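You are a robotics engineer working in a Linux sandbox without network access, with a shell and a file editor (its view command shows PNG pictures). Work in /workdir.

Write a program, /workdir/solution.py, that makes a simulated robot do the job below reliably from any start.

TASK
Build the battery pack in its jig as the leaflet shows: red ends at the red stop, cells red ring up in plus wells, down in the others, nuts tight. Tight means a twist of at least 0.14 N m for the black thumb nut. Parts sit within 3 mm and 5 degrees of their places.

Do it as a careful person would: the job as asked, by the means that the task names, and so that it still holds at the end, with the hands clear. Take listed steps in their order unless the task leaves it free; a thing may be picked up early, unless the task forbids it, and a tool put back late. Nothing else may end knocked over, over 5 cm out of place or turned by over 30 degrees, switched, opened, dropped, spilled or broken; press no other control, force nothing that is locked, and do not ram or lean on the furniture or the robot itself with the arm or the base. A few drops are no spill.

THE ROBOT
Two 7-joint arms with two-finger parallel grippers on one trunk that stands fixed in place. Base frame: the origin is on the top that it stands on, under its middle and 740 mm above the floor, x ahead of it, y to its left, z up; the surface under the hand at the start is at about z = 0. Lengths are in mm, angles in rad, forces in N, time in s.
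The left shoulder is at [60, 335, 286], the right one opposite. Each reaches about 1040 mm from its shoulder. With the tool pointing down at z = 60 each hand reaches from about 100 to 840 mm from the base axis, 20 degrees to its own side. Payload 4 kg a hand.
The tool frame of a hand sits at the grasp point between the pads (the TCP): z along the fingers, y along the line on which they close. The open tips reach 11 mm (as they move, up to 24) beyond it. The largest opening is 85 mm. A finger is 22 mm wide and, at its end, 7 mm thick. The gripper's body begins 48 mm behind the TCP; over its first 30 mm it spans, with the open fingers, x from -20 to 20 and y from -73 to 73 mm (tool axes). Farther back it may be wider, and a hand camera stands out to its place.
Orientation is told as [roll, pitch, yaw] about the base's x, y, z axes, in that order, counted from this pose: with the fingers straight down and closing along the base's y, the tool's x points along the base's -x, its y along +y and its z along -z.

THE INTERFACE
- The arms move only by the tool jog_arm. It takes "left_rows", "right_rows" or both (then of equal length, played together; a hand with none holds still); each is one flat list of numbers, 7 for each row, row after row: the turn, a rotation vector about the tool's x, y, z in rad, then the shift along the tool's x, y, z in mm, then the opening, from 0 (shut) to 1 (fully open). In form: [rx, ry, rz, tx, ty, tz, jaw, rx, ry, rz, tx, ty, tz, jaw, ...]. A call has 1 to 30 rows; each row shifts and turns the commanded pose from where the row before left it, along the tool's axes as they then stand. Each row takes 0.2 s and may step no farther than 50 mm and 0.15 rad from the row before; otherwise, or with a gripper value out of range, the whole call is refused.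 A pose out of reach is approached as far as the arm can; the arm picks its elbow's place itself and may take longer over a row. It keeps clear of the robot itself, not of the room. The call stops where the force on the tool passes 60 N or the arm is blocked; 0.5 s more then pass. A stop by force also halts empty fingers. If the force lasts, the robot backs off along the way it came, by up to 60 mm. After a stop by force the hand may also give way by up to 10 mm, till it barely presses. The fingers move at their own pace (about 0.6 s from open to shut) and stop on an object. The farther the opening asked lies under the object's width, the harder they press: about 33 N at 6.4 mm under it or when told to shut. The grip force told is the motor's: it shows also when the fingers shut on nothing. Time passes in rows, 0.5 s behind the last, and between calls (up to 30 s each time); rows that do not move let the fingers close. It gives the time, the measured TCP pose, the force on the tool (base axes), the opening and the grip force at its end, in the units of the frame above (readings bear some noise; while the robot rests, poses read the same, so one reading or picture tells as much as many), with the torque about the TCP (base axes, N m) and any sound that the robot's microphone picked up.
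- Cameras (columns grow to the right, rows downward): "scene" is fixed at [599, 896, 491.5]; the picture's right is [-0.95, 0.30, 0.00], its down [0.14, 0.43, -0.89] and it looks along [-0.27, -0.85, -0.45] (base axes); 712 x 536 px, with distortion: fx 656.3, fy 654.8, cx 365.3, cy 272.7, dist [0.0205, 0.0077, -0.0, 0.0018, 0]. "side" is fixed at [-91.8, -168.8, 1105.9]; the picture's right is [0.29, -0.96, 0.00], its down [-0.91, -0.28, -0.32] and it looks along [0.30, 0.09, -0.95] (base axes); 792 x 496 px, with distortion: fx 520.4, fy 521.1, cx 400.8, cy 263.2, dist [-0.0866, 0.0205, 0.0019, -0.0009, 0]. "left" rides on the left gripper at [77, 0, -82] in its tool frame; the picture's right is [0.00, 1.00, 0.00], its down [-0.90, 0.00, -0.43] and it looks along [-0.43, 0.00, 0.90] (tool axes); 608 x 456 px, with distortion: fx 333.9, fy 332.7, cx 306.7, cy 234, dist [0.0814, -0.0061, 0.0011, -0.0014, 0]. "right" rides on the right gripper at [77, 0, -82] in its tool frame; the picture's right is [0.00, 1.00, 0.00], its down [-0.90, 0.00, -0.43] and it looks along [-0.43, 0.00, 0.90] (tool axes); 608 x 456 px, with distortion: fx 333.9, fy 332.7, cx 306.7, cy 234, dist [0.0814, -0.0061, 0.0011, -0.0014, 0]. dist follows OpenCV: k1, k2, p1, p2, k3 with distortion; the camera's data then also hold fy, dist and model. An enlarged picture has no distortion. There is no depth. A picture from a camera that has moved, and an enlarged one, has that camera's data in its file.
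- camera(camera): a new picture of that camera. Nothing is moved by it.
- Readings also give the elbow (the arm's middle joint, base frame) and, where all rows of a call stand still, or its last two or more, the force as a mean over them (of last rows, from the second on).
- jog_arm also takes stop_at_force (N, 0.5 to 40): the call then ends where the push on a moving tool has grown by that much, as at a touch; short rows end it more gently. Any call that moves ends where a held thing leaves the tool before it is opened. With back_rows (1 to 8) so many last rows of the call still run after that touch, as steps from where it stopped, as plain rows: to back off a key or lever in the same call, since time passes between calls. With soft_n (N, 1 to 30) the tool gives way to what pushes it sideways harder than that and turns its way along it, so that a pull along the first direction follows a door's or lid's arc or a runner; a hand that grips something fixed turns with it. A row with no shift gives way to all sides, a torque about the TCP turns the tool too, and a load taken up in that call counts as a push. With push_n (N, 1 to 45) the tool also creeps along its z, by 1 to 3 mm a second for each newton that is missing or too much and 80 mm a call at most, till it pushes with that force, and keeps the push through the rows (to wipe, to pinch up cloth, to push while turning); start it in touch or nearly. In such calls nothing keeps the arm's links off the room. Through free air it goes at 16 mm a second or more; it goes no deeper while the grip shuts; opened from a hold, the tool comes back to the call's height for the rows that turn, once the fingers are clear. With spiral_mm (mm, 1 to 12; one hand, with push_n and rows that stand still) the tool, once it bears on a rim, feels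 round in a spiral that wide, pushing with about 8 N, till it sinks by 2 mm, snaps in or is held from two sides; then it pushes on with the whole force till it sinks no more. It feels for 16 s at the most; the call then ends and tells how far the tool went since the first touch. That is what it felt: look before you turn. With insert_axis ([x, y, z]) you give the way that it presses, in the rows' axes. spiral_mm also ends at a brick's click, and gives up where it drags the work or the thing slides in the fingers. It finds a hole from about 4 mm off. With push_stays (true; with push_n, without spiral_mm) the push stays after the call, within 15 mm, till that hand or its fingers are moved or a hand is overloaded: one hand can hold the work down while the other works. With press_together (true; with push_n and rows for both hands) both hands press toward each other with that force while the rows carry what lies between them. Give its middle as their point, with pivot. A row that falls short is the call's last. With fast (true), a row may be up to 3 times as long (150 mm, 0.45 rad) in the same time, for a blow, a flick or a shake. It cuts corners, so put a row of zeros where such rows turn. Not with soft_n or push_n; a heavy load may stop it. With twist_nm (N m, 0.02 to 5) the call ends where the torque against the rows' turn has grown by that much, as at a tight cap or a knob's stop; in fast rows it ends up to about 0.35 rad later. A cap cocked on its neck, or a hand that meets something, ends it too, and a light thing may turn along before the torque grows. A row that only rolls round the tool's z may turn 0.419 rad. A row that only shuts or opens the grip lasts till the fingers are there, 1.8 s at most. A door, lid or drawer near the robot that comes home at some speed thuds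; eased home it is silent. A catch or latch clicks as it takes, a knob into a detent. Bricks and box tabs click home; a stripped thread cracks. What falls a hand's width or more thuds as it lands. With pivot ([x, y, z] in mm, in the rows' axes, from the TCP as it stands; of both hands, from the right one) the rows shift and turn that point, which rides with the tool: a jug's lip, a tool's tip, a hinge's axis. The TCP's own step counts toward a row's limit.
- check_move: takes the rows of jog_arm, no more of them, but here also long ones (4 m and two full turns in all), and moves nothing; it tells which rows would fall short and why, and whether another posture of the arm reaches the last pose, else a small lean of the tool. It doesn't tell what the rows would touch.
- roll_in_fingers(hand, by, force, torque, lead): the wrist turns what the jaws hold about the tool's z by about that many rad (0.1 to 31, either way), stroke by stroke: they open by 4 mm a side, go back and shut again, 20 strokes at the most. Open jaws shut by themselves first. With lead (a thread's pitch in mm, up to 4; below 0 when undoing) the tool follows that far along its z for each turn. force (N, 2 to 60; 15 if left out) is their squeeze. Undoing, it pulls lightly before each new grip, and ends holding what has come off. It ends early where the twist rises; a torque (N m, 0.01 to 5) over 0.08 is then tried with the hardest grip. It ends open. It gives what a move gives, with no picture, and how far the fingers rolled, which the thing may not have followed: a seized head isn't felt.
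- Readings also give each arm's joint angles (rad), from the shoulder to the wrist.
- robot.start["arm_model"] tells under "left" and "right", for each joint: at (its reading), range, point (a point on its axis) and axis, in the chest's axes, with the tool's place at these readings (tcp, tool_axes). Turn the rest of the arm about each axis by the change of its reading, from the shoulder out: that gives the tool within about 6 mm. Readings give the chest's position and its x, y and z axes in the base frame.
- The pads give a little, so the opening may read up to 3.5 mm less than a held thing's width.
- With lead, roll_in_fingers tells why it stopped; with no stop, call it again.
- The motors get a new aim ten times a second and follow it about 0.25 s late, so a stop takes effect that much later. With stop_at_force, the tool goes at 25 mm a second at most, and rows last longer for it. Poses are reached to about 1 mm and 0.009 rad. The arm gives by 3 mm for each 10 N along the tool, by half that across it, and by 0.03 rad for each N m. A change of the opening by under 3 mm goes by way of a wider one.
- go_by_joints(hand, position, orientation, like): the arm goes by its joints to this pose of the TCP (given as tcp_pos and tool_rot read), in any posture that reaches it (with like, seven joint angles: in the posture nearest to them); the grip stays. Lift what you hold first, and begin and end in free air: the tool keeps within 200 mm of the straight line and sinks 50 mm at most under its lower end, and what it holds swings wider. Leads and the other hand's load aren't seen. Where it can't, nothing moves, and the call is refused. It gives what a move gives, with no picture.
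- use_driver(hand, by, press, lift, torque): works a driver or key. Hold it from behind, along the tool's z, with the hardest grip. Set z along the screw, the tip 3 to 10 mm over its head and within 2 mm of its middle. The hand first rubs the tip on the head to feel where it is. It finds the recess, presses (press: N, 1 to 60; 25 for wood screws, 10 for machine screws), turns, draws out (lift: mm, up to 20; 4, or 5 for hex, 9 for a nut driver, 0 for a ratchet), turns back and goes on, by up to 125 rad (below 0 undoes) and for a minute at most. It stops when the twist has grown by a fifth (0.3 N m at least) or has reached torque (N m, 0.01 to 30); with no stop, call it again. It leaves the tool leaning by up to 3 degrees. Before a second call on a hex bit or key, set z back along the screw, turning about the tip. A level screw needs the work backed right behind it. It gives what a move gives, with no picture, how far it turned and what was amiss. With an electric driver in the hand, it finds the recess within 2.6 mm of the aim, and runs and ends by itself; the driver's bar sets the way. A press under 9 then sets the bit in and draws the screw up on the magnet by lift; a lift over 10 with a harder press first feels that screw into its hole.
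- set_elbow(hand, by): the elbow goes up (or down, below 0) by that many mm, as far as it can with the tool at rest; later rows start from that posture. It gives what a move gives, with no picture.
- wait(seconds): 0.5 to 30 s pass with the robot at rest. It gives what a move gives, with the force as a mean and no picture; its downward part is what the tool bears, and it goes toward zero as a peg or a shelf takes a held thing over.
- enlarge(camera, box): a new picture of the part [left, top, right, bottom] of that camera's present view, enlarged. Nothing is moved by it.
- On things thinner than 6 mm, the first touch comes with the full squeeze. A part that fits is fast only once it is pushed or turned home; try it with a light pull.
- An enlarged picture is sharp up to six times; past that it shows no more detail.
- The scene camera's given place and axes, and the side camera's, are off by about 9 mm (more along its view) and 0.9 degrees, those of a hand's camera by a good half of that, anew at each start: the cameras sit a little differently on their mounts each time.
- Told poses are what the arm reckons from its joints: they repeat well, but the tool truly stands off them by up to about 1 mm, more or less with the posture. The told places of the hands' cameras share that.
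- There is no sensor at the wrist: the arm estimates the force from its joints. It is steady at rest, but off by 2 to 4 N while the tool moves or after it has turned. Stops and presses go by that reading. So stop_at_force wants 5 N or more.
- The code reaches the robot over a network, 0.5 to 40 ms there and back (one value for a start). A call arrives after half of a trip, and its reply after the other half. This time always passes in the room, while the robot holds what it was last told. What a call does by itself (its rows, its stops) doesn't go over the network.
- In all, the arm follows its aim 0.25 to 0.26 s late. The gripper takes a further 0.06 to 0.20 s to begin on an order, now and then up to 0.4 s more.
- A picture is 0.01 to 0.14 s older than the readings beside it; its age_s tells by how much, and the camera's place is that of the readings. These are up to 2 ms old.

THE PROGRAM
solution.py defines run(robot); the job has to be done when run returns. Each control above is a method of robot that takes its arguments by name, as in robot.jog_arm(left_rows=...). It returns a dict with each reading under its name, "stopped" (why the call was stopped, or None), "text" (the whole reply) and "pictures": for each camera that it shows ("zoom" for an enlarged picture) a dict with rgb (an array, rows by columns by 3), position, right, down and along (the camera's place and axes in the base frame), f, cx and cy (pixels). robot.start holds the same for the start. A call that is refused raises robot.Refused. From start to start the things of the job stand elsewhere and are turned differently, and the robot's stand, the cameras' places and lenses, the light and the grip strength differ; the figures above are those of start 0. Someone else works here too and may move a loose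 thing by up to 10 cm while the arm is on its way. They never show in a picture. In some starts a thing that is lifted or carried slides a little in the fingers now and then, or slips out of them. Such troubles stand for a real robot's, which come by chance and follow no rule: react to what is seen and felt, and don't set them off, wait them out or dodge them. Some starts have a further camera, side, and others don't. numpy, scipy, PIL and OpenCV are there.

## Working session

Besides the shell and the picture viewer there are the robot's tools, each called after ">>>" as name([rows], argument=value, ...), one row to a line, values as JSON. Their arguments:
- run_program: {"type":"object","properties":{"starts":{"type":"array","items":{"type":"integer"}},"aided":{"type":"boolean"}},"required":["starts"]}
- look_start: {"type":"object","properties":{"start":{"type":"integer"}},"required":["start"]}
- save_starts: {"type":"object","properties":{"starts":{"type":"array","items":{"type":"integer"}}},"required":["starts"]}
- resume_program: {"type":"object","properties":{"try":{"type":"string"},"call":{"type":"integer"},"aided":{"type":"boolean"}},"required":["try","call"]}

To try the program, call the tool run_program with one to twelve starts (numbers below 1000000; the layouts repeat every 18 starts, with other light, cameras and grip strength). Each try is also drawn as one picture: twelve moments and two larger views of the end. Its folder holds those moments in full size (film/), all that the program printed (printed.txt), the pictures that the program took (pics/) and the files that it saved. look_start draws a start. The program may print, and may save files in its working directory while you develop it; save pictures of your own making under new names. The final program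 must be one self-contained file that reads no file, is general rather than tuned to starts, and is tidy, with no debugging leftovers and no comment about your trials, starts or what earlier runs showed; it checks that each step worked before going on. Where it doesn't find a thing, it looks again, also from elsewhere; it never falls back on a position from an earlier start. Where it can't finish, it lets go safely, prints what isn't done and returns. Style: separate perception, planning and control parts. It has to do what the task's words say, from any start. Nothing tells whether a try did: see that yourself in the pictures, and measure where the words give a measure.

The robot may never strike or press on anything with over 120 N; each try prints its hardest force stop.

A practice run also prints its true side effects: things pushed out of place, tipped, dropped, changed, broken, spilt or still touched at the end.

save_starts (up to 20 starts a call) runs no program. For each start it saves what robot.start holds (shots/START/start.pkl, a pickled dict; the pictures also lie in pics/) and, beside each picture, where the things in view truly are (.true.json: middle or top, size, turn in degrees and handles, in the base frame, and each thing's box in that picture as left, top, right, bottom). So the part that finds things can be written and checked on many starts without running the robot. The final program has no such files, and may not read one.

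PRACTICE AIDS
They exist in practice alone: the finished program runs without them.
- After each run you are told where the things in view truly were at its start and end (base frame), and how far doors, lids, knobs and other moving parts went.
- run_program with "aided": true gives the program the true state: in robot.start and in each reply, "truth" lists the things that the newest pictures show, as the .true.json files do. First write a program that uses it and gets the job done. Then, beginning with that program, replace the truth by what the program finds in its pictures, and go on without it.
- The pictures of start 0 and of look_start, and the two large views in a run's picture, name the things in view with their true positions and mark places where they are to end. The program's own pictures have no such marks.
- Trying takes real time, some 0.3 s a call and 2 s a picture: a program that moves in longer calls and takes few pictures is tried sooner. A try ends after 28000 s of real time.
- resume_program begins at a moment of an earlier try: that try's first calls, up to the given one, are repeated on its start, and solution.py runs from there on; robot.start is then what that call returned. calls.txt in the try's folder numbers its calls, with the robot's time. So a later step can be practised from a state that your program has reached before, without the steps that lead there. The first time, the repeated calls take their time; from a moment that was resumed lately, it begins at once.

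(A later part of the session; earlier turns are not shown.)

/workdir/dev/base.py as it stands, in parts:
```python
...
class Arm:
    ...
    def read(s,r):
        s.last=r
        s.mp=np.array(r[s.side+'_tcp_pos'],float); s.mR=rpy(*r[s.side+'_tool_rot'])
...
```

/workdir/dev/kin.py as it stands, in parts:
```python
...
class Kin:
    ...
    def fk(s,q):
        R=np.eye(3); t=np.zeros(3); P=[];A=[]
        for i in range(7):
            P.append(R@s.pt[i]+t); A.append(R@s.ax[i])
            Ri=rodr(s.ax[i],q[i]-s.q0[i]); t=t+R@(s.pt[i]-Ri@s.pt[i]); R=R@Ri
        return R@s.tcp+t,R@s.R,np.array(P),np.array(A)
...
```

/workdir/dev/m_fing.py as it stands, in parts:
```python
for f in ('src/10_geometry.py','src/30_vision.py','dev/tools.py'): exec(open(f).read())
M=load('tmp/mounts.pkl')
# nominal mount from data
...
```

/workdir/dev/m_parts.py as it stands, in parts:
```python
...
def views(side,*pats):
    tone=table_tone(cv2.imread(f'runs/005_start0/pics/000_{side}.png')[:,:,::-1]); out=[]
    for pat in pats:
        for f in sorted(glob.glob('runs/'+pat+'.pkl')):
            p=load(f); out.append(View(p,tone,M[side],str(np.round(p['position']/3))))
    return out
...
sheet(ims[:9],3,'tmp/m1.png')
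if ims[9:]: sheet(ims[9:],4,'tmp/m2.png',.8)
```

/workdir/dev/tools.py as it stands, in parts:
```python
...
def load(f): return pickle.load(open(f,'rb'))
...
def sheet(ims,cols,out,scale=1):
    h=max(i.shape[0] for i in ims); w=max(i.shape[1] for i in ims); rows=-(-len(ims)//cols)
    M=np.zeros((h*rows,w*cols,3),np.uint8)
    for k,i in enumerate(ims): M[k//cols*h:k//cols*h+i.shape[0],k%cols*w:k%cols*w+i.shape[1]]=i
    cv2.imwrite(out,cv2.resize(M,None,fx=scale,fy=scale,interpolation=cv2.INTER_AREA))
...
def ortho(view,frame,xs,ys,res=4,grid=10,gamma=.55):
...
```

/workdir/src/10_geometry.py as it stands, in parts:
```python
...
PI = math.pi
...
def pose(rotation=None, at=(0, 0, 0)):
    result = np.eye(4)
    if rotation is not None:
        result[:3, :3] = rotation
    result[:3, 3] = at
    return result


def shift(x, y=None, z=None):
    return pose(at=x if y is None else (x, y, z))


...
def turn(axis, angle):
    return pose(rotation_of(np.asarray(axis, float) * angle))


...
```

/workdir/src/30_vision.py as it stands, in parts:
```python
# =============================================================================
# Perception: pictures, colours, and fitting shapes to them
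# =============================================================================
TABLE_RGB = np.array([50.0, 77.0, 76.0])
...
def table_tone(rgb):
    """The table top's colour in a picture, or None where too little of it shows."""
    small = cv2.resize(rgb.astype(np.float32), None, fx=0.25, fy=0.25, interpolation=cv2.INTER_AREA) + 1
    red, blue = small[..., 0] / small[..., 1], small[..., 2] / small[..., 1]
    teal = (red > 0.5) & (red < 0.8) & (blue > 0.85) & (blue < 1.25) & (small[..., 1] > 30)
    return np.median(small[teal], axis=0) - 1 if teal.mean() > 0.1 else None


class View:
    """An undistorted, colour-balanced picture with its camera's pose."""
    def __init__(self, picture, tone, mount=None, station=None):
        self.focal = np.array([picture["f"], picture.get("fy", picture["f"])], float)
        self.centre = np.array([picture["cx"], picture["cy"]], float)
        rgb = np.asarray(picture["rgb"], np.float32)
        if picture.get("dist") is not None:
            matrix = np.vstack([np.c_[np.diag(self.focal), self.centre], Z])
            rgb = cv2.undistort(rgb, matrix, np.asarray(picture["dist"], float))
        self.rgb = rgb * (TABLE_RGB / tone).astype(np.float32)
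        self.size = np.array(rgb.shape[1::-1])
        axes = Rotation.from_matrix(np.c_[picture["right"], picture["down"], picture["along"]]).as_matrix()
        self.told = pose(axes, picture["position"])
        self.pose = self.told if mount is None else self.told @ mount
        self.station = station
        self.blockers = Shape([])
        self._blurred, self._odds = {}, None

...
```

View /workdir/tmp/m1.png

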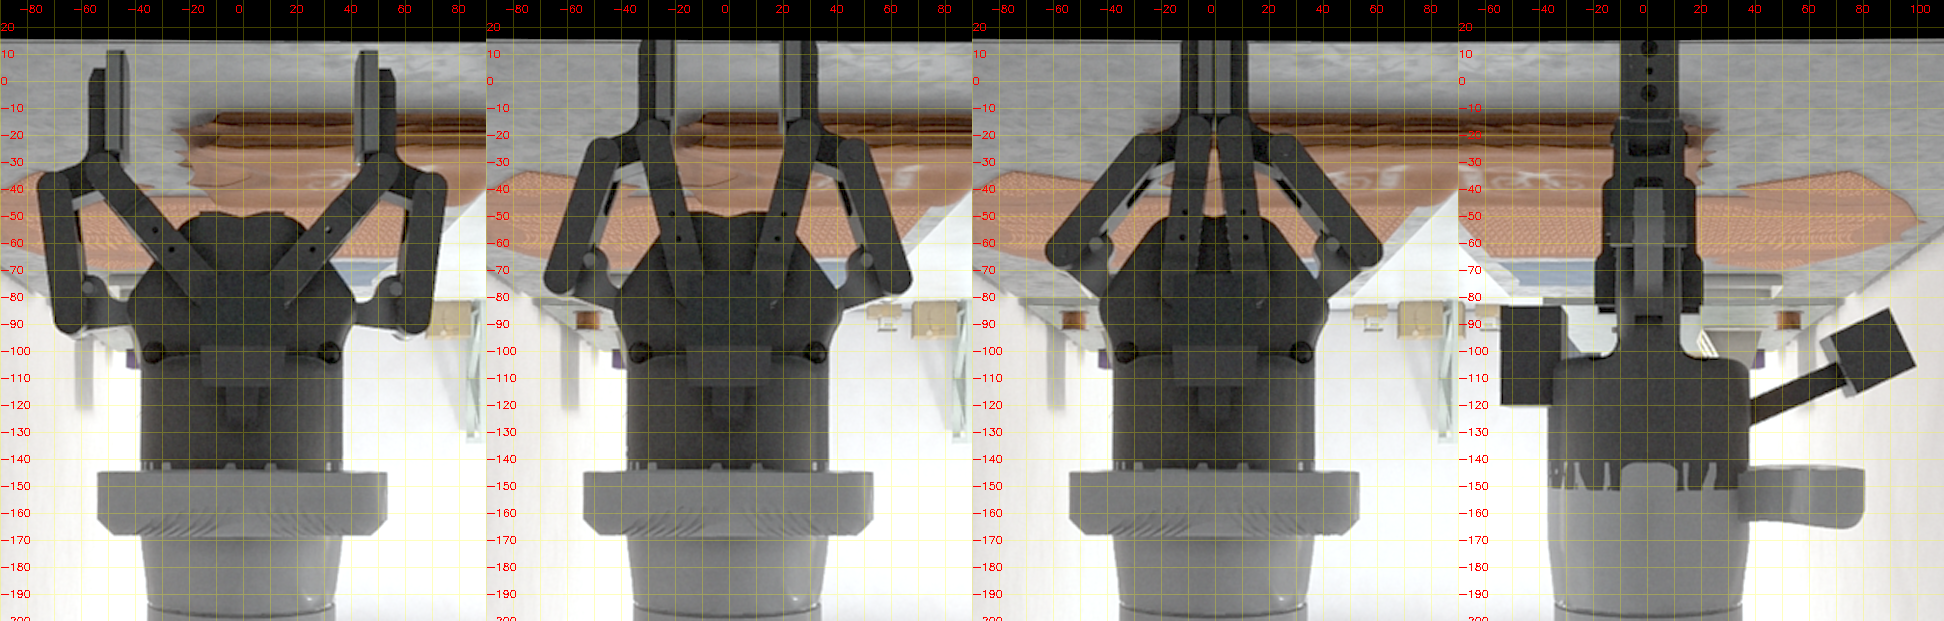

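```bash
cd /workdir; cat > tmp/t.py <<'E'
for f in ('src/10_geometry.py','src/30_vision.py','dev/tools.py'): exec(open(f).read())
M=load('tmp/mounts.pkl')[0]
def V(n,side): return View(load(f'runs/005_start0/{n}.pkl'),table_tone(cv2.imread(f'runs/005_start0/pics/000_{side}.png')[:,:,::-1]),M[side])
ims=[]
ims.append(ortho(V('miscl0','left'),shift(0,0,6),(200,520),(120,420),1.9))
ims.append(ortho(V('miscl0','left'),shift(0,0,22),(360,520),(160,400),2.5))
ims.append(ortho(V('miscl2','left'),shift(0,0,0),(560,860),(440,720),2))
ims.append(ortho(V('miscl2','left'),shift(0,0,80),(520,820),(420,700),2))
L=shift(665,-18,0)@turn(Z,math.radians(-81))
ims.append(ortho(V('miscl3','left'),L@shift(-210,0,0)@pose(np.c_[Y,Z,X]),(-130,150),(-20,290),1.9))
ims.append(ortho(V('misc2','right'),shift(0,0,110),(-120,120),(-120,120),2.4))
ims.append(ortho(V('misc2','right'),turn(Z,2.6-PI/2)@pose(np.c_[X,Z,-Y]),(-120,120),(-40,260),2))
ims.append(ortho(V('misc4','right'),shift(291,-301,0)@turn(Z,math.radians(78))@shift(0,-16,0)@pose(np.c_[X,Z,-Y]),(-100,100),(-30,50),3))
sheet(ims,4,'tmp/m1.png',.8)
ims=[]
for n in range(18):
    s=load(f'shots/{n}/start.pkl'); p=s['pictures']['side']; v=View(p,table_tone(p['rgb']))
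    im=ortho(v,turn(Z,-PI/2),(-1000,1000),(-350,1150),.22,grid=500,gamma=.7); cv2.putText(im,str(n),(5,30),0,.8,(0,0,255),2); ims.append(im)
sheet(ims,4,'tmp/m2.png')
E
OMP_NUM_THREADS=1 python3 tmp/t.py
```

```text
Traceback (most recent call last):
  File "/workdir/tmp/t.py", line 17, in <module>
    s=load(f'shots/{n}/start.pkl'); p=s['pictures']['side']; v=View(p,table_tone(p['rgb']))
                                                               ~~~~^^^^^^^^^^^^^^^^^^^^^^^^
  File "<string>", line 56, in __init__
TypeError: unsupported operand type(s) for /: 'float' and 'NoneType'
```

View /workdir/tmp/m1.png

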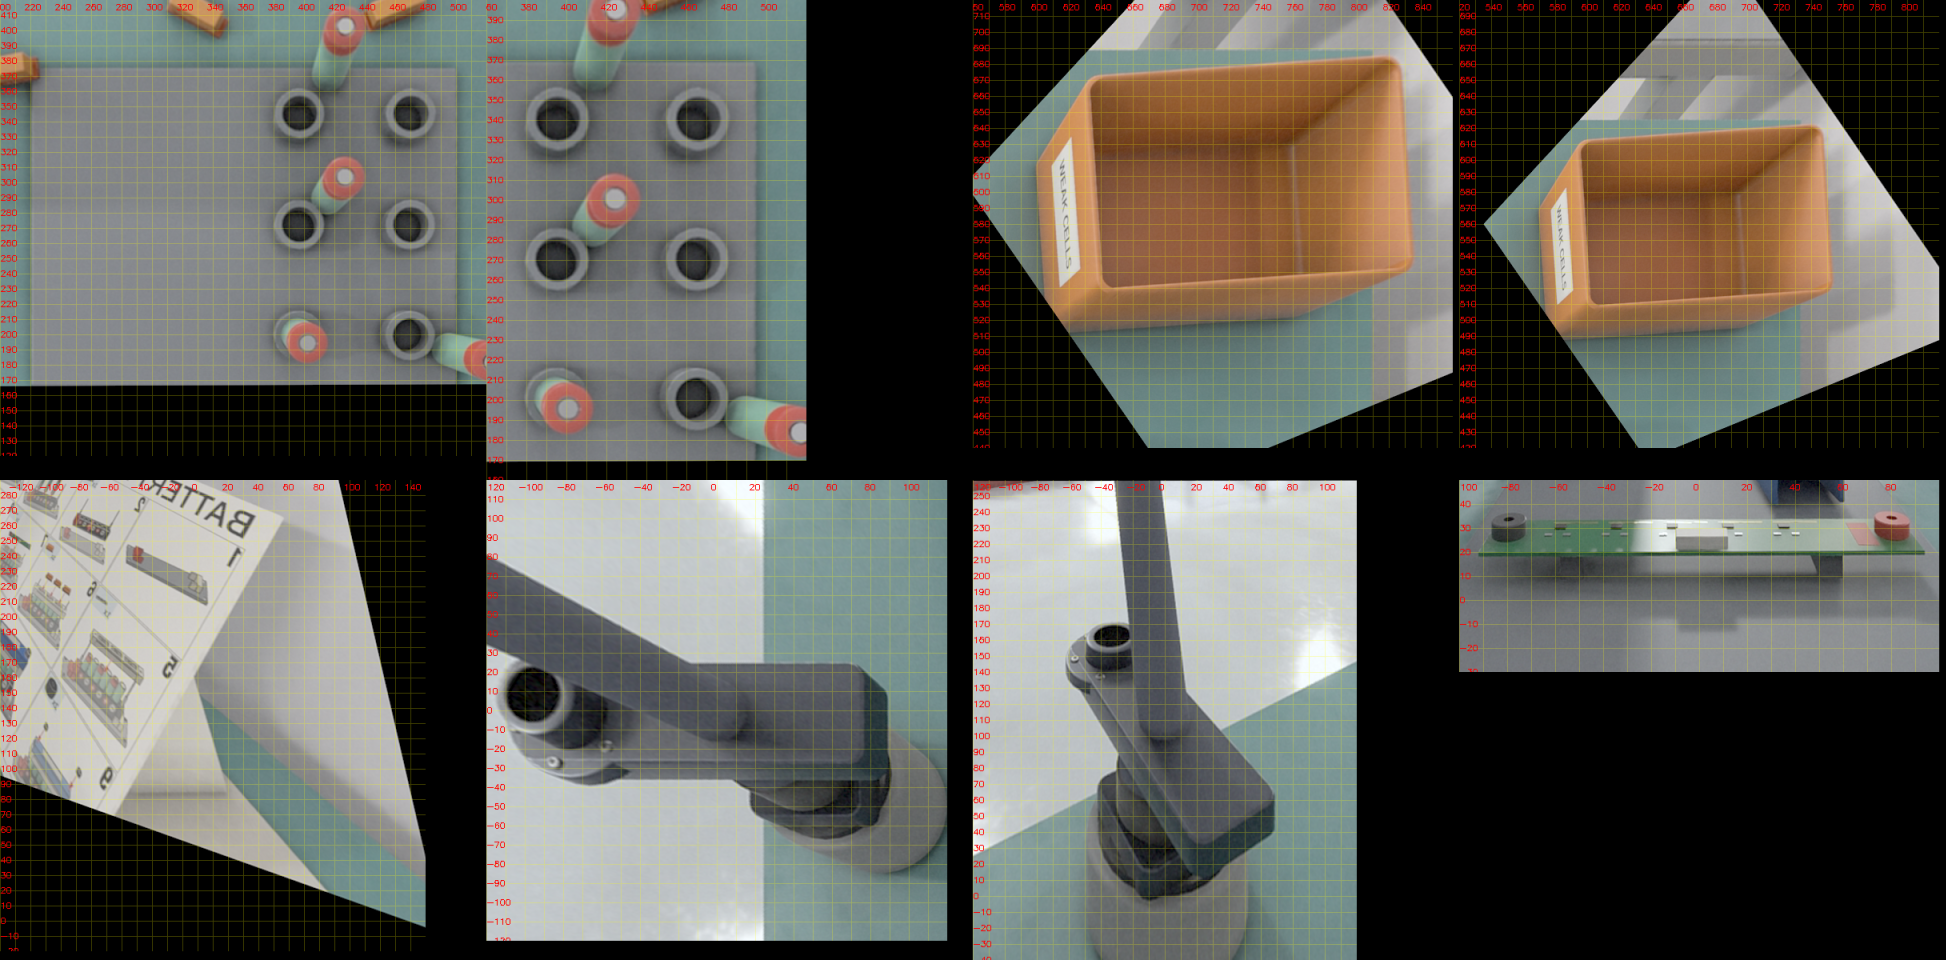

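View /workdir/tmp/m2.png

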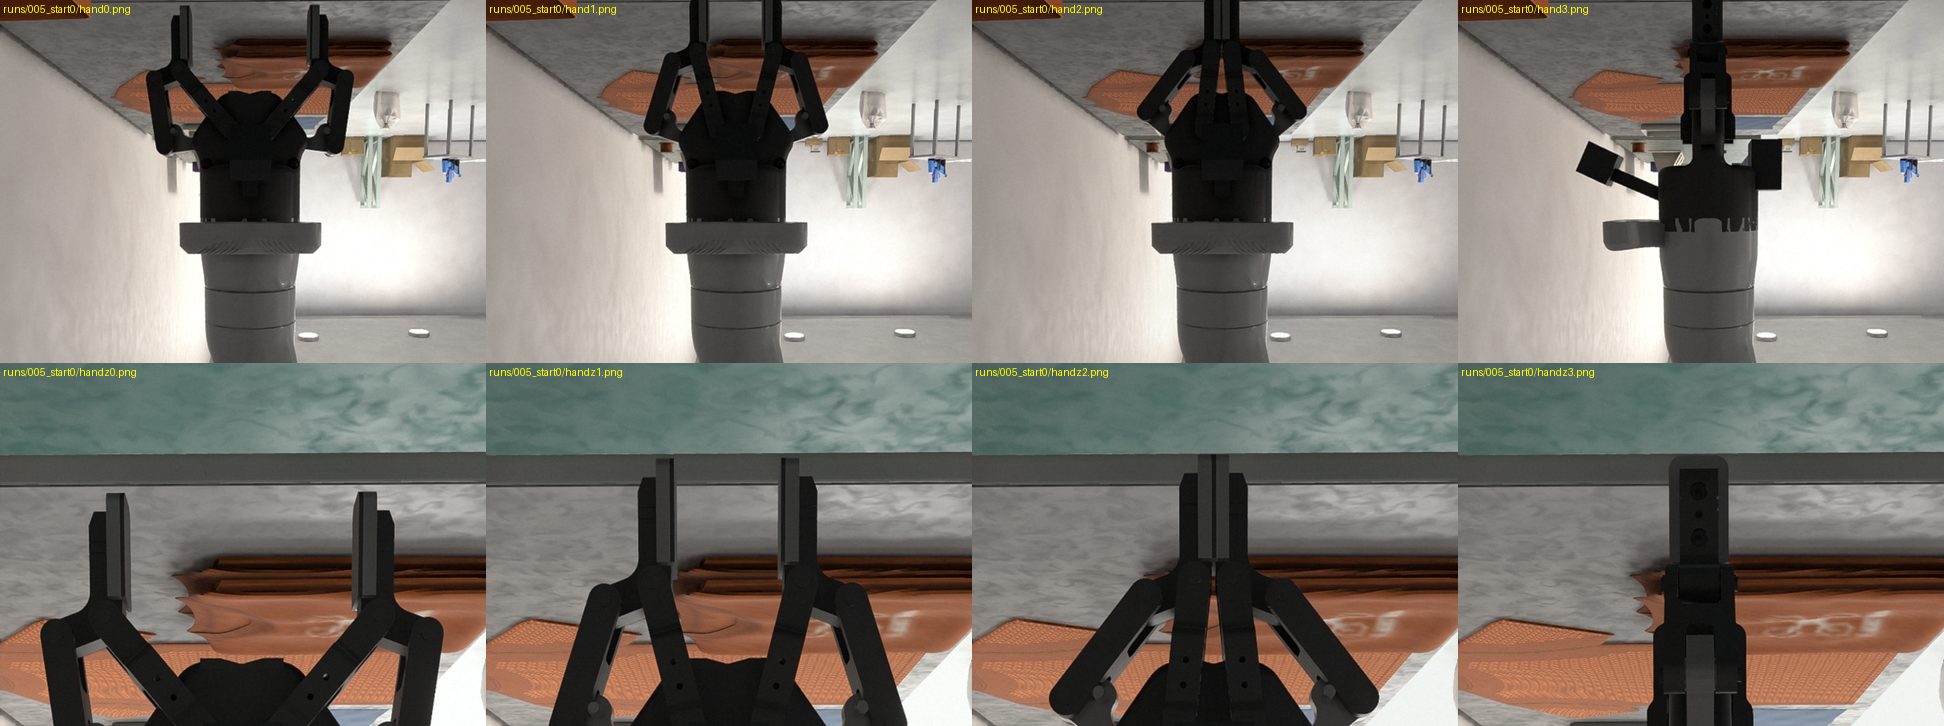

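```bash
cd /workdir; cat > tmp/t.py <<'E'
for f in ('src/10_geometry.py','src/30_vision.py','dev/tools.py'): exec(open(f).read())
ims=[]
for n in range(18):
    s=load(f'shots/{n}/start.pkl'); p=s['pictures']['side']; t=table_tone(p['rgb']); print(n,t,np.round(s['pictures']['scene']['position']),np.round(s['pictures']['scene']['along'],2)); v=View(p,t if t is not None else TABLE_RGB)
    im=ortho(v,turn(Z,-PI/2),(-1000,1000),(-350,1150),.24,grid=500,gamma=.7); cv2.putText(im,str(n),(5,30),0,.8,(0,0,255),2); ims.append(im)
sheet(ims,4,'tmp/m2.png')
E
OMP_NUM_THREADS=1 python3 tmp/t.py
```

```text
0 [51.38 75.5  70.94] [599. 896. 492.] [-0.27 -0.85 -0.45]
1 [47.44 70.88 68.56] [  68. 1044.  408.] [ 0.25 -0.92 -0.32]
2 [50.88 82.88 88.41] [646. 855. 454.] [-0.33 -0.83 -0.45]
3 [55.75 87.38 89.56] [-220. 1228.  666.] [ 0.39 -0.82 -0.42]
4 [54.69 86.94 87.47] [-537. 1215.  532.] [ 0.61 -0.73 -0.31]
5 [41.   62.06 60.38] [-488. -152.  334.] [ 0.95  0.22 -0.23]
6 [52.56 75.   72.25] [-782.  333.  645.] [ 0.8  -0.44 -0.4 ]
7 [39.19 63.69 63.5 ] [439. 814. 475.] [-0.09 -0.89 -0.46]
8 [52.31 80.56 76.06] [566. 878. 435.] [-0.33 -0.86 -0.4 ]
9 [40.12 66.75 68.  ] [ 28. 984. 500.] [ 0.28 -0.84 -0.47]
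10 [47.25 77.62 79.97] [ 44. 972. 542.] [ 0.26 -0.84 -0.48]
11 [40.56 63.69 64.44] [639. 887. 581.] [-0.25 -0.89 -0.38]
12 None [241. 806. 500.] [ 0.13 -0.87 -0.47]
13 [57.75 86.06 82.88] [609. 966. 491.] [-0.32 -0.82 -0.47]
14 [35.5  57.56 54.69] [ 241. 1058.  409.] [ 0.12 -0.94 -0.33]
15 [33.44 55.19 55.31] [ 28. 943. 519.] [ 0.3  -0.84 -0.45]
16 [50.31 76.28 75.69] [-200. 1018.  516.] [ 0.49 -0.75 -0.45]
17 [41.   66.81 66.38] [124. 665. 332.] [ 0.32 -0.92 -0.23]
```

View /workdir/tmp/m2.png

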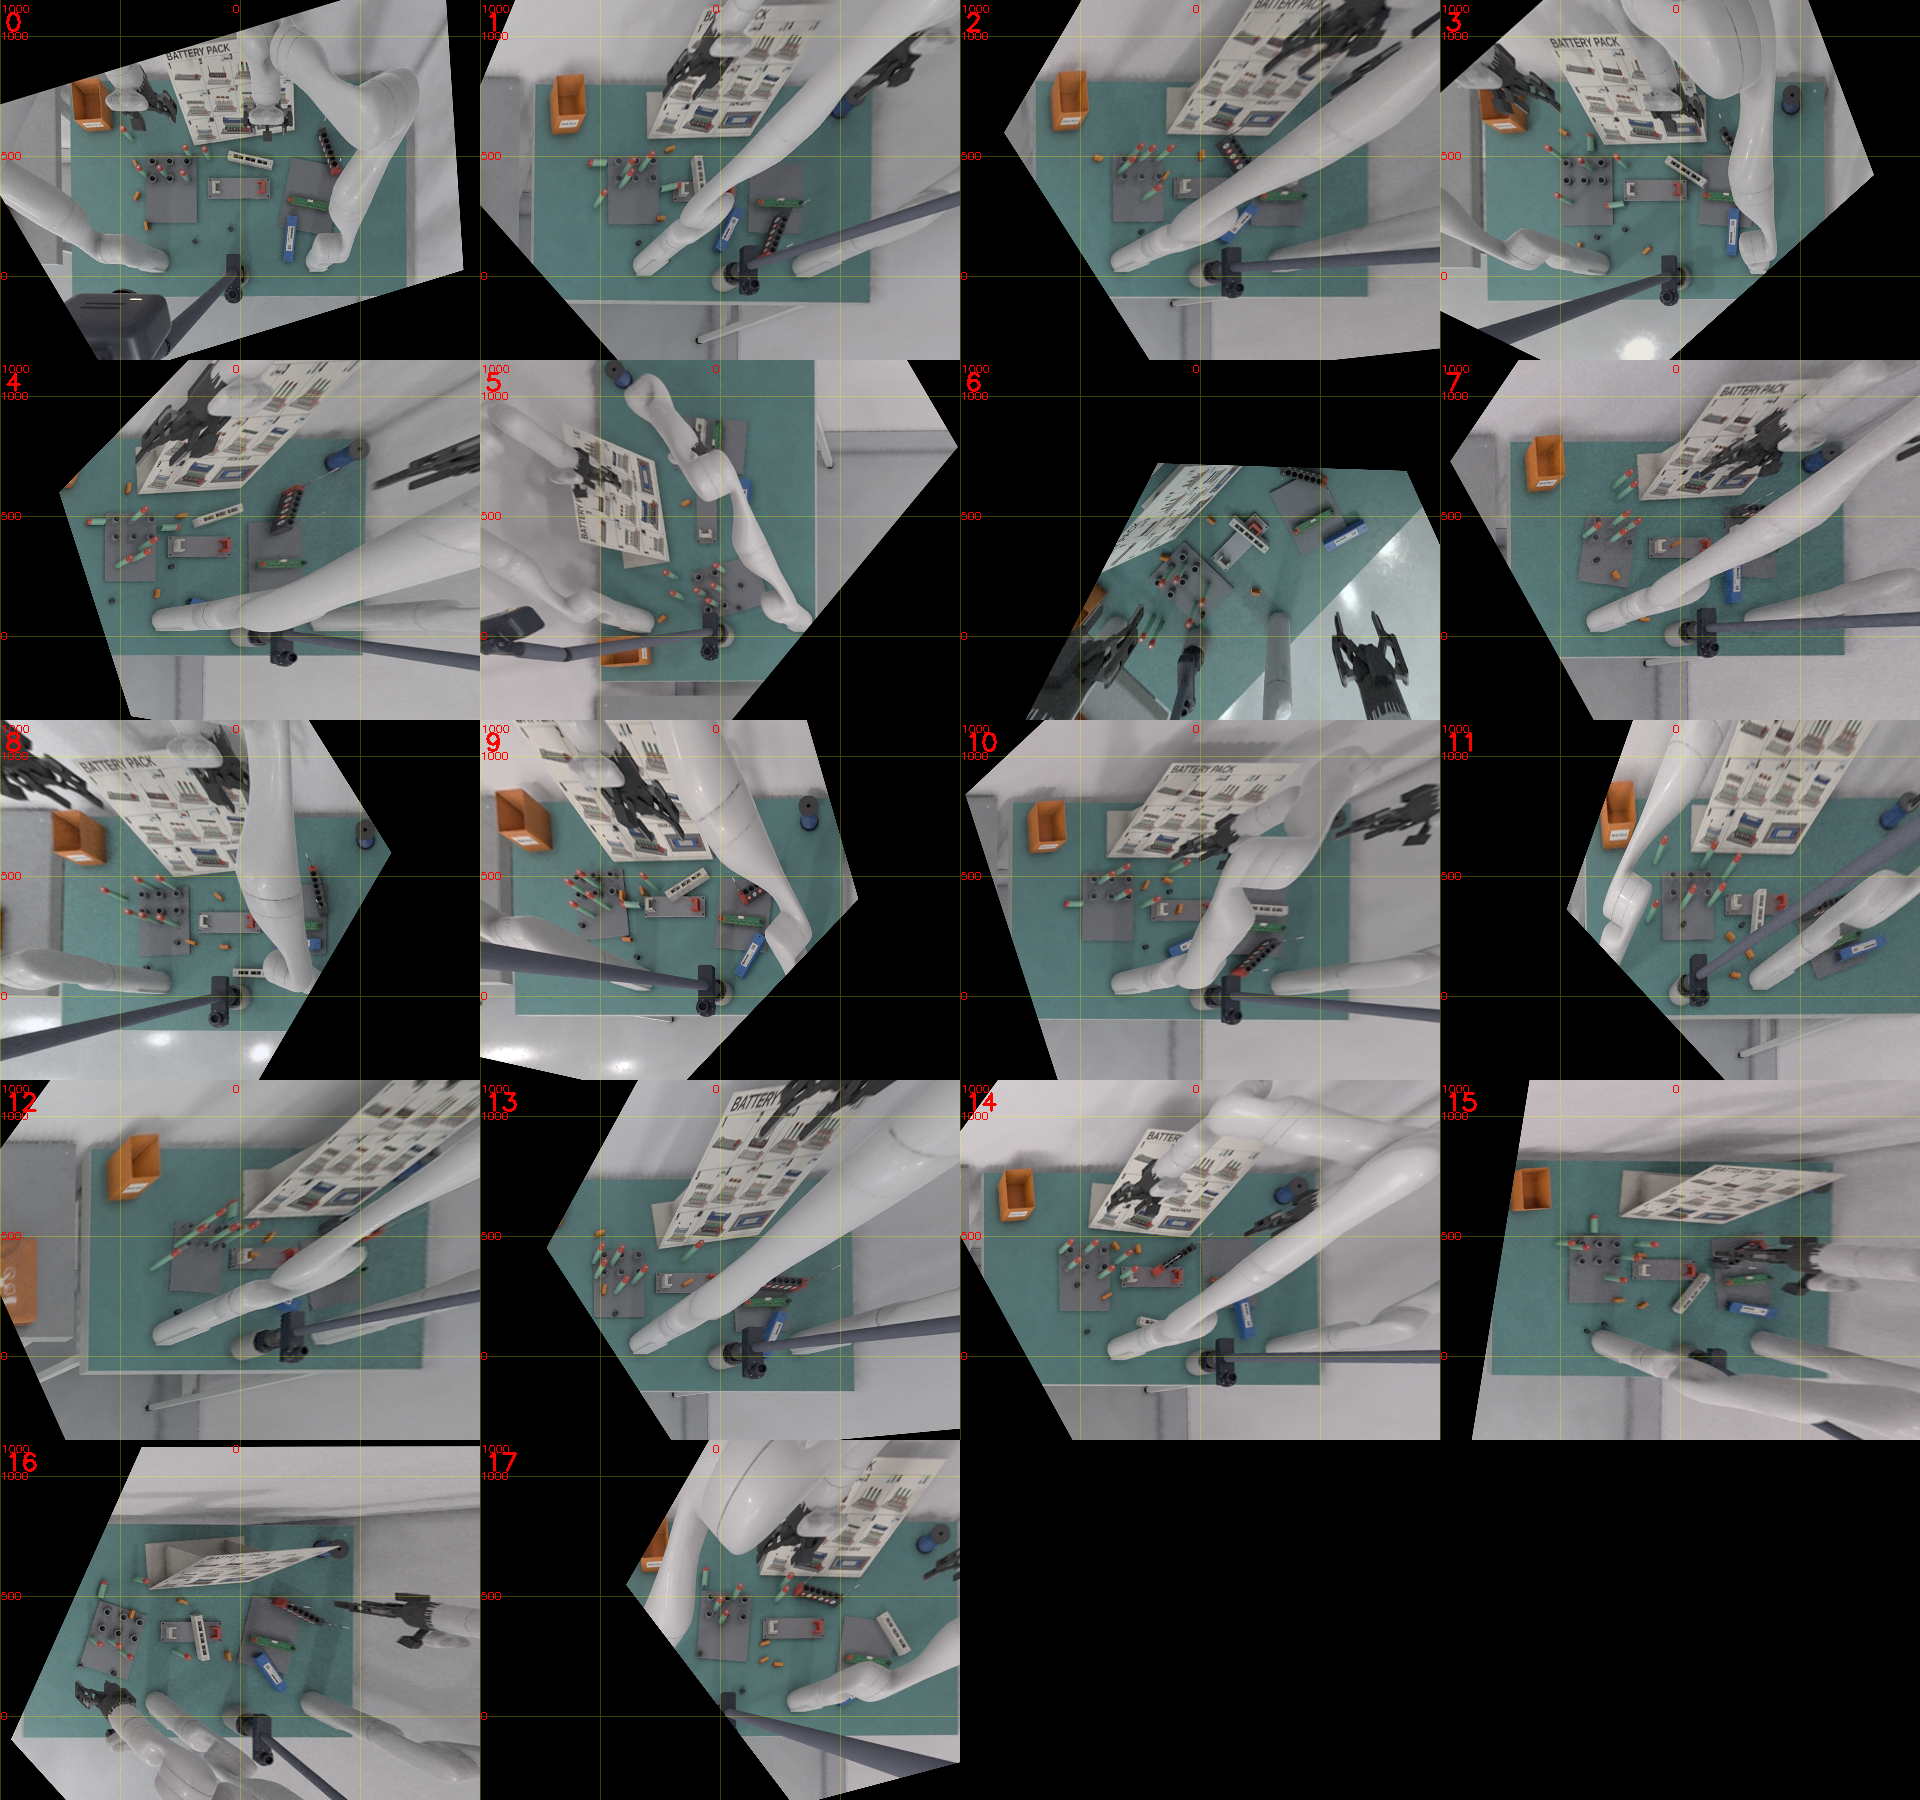

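```bash
cd /workdir
cat > tmp/t.py <<'E'
for f in ('src/10_geometry.py','src/30_vision.py','dev/tools.py'): exec(open(f).read())
Rot=Rotation; exec(open('dev/kin.py').read())
for n in (0,5):
  s=load(f'shots/{n}/start.pkl'); print(s['chest position'],s['chest axes'])
  for side in ('left','right'):
    k=Kin(s,side); p,R,P,A=k.fk(np.zeros(7)); print(side,p,R.round(3).tolist()); print(np.c_[P,A].round(3))
for n in range(18):
  s=load(f'shots/{n}/start.pkl'); print(n,s['left_tcp_pos'],s['left_tool_rot'],s['left_elbow'],s['right_tcp_pos'],s['right_tool_rot'],s['right_elbow'])
E
OMP_NUM_THREADS=1 python3 tmp/t.py
```

```text
[0.0, -0.2, 285.8] [[1.0, 0.0, 0.0], [0.0, 1.0, 0.0], [0.0, 0.0, 1.0]]
left [  59.98  328.5  1330.48] [[-1.0, -0.0, 0.0], [0.0, -1.0, 0.0], [0.0, 0.0, 1.0]]
[[  60.    329.8   157.5     0.      0.     -1.  ]
 [  60.02  335.2   285.8     0.      1.      0.  ]
 [  60.04  341.52  496.17   -0.     -0.      1.  ]
 [  59.99  335.15  706.58    0.      1.     -0.  ]
 [  59.97  328.83  914.99    0.      0.      1.  ]
 [  59.96  328.62 1020.98    0.      1.     -0.  ]
 [  59.99  328.46 1188.48    0.      0.      1.  ]]
right [  59.92 -328.68 1330.5 ] [[-1.0, -0.0, -0.0], [0.0, -1.0, 0.0], [-0.0, 0.0, 1.0]]
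[[  60.   -330.2   157.5     0.      0.      1.  ]
 [  59.97 -335.6   285.8     0.      1.      0.  ]
 [  60.01 -341.97  496.26   -0.     -0.     -1.  ]
 [  59.99 -335.55  706.59    0.      1.     -0.  ]
 [  59.91 -329.12  915.03    0.     -0.     -1.  ]
 [  59.9  -328.95 1021.      0.      1.     -0.  ]
 [  59.92 -328.74 1188.49    0.     -0.     -1.  ]]
[0.1, -0.0, 285.7] [[1.0, 0.0, 0.0], [0.0, 1.0, 0.0], [0.0, 0.0, 1.0]]
left [  59.89  328.68 1330.3 ] [[-1.0, 0.0, -0.0], [-0.0, -1.0, -0.0], [-0.0, -0.0, 1.0]]
[[  60.1   330.    157.4     0.      0.     -1.  ]
 [  60.09  335.41  285.7     0.      1.      0.  ]
 [  60.04  341.76  496.16   -0.      0.      1.  ]
 [  60.05  335.42  706.44    0.      1.     -0.  ]
 [  60.    329.    914.89   -0.      0.      1.  ]
 [  60.02  328.89 1020.79   -0.      1.     -0.  ]
 [  59.94  328.73 1188.19   -0.     -0.      1.  ]]
right [  59.89 -328.72 1330.33] [[-1.0, -0.0, -0.0], [0.0, -1.0, 0.0], [-0.0, 0.0, 1.0]]
[[  60.1  -330.    157.4     0.      0.      1.  ]
 [  60.1  -335.41  285.7     0.      1.      0.  ]
 [  60.1  -341.75  496.1    -0.     -0.     -1.  ]
 [  60.07 -335.36  706.44   -0.      1.      0.  ]
 [  60.05 -329.01  914.95    0.      0.     -1.  ]
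 [  60.   -328.87 1020.83    0.      1.      0.  ]
 [  59.97 -328.67 1188.33    0.     -0.     -1.  ]]
0 [423.6, 178.1, 338.5] [0.0, 0.0, -0.002] [153.9, 333.1, 696.0] [437.3, -142.4, 268.3] [0.0, 0.0, 0.0] [210.9, -336.0, 678.9]
1 [389.0, 442.5, 317.5] [0.0, 0.0, 0.0] [106.0, 329.1, 704.0] [374.3, -35.9, 335.1] [-0.002, 0.0, 0.0] [154.0, -255.8, 689.0]
2 [424.5, 176.5, 338.0] [0.0, 0.0, 0.0] [155.9, 333.1, 696.0] [444.1, -118.5, 270.1] [0.0, 0.0, 0.002] [223.0, -321.0, 673.9]
3 [463.4, 284.9, 293.0] [0.0, -0.002, 0.0] [214.1, 471.0, 651.1] [446.8, -109.7, 250.4] [0.0, 0.0, 0.0] [232.1, -311.0, 669.9]
4 [460.1, 595.2, 248.9] [0.0, 0.0, 0.0] [238.0, 398.0, 661.1] [376.3, 7.3, 273.2] [0.0, 0.0, 0.0] [175.1, -216.1, 674.0]
5 [473.8, 266.2, 277.3] [0.0, -0.002, 0.0] [229.0, 454.1, 650.8] [535.6, -90.8, 272.0] [0.0, -0.002, -0.002] [295.0, -287.2, 631.9]
6 [543.3, 18.6, 342.8] [0.0, 0.002, 0.002] [297.1, 208.9, 611.8] [453.9, -533.8, 297.3] [0.0, 0.0, 0.0] [217.1, -340.0, 676.0]
7 [417.4, 192.7, 278.7] [0.0, 0.0, 0.0] [164.0, 347.0, 693.0] [412.3, -204.1, 340.2] [0.0, 0.0, 0.002] [182.0, -417.1, 679.0]
8 [523.2, 253.7, 270.3] [0.0, 0.0, 0.0] [257.0, 405.0, 650.2] [497.3, -219.7, 286.5] [0.0, -0.001, 0.0] [263.1, -424.0, 643.1]
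9 [468.0, 536.1, 298.5] [0.001, 0.0, 0.0] [224.0, 348.0, 673.0] [375.1, 25.4, 243.4] [0.0, 0.0, 0.0] [183.1, -196.9, 665.9]
10 [427.3, 336.1, 260.3] [0.0, -0.002, 0.002] [206.1, 556.8, 609.0] [452.4, -83.1, 332.9] [0.0, 0.001, -0.002] [213.0, -283.1, 675.0]
11 [542.9, -24.8, 298.6] [0.002, 0.0, 0.0] [304.0, 178.1, 593.1] [385.0, -569.2, 248.8] [0.0, 0.002, 0.002] [172.0, -379.1, 689.0]
12 [538.5, 73.5, 317.9] [0.0, 0.0, 0.0] [290.0, 266.9, 631.8] [481.1, -252.5, 300.5] [0.0, 0.0, 0.0] [232.9, -441.0, 653.0]
13 [388.6, 246.3, 332.1] [-0.004, -0.002, 0.004] [107.0, 374.1, 702.0] [372.0, -59.0, 306.1] [0.002, -0.003, 0.002] [154.1, -274.1, 692.0]
14 [444.7, 524.5, 271.8] [0.0, 0.0, 0.0] [209.0, 340.9, 678.7] [372.9, 50.1, 253.6] [0.0, 0.0, 0.0] [188.9, -186.1, 660.2]
15 [454.8, 298.3, 332.9] [0.0, -0.002, 0.002] [191.9, 470.9, 660.2] [432.0, -158.6, 293.9] [0.002, -0.002, 0.0] [196.0, -351.9, 683.9]
16 [290.1, 746.2, 281.9] [0.0, 0.0, 0.0] [171.0, 464.9, 667.9] [535.7, -88.7, 262.7] [0.0, 0.002, -0.002] [299.1, -285.9, 630.0]
17 [373.1, -47.7, 331.5] [0.0, 0.0, 0.0] [173.1, 193.9, 668.2] [377.8, -584.9, 264.9] [0.0, 0.0, 0.0] [162.0, -388.2, 690.1]
```

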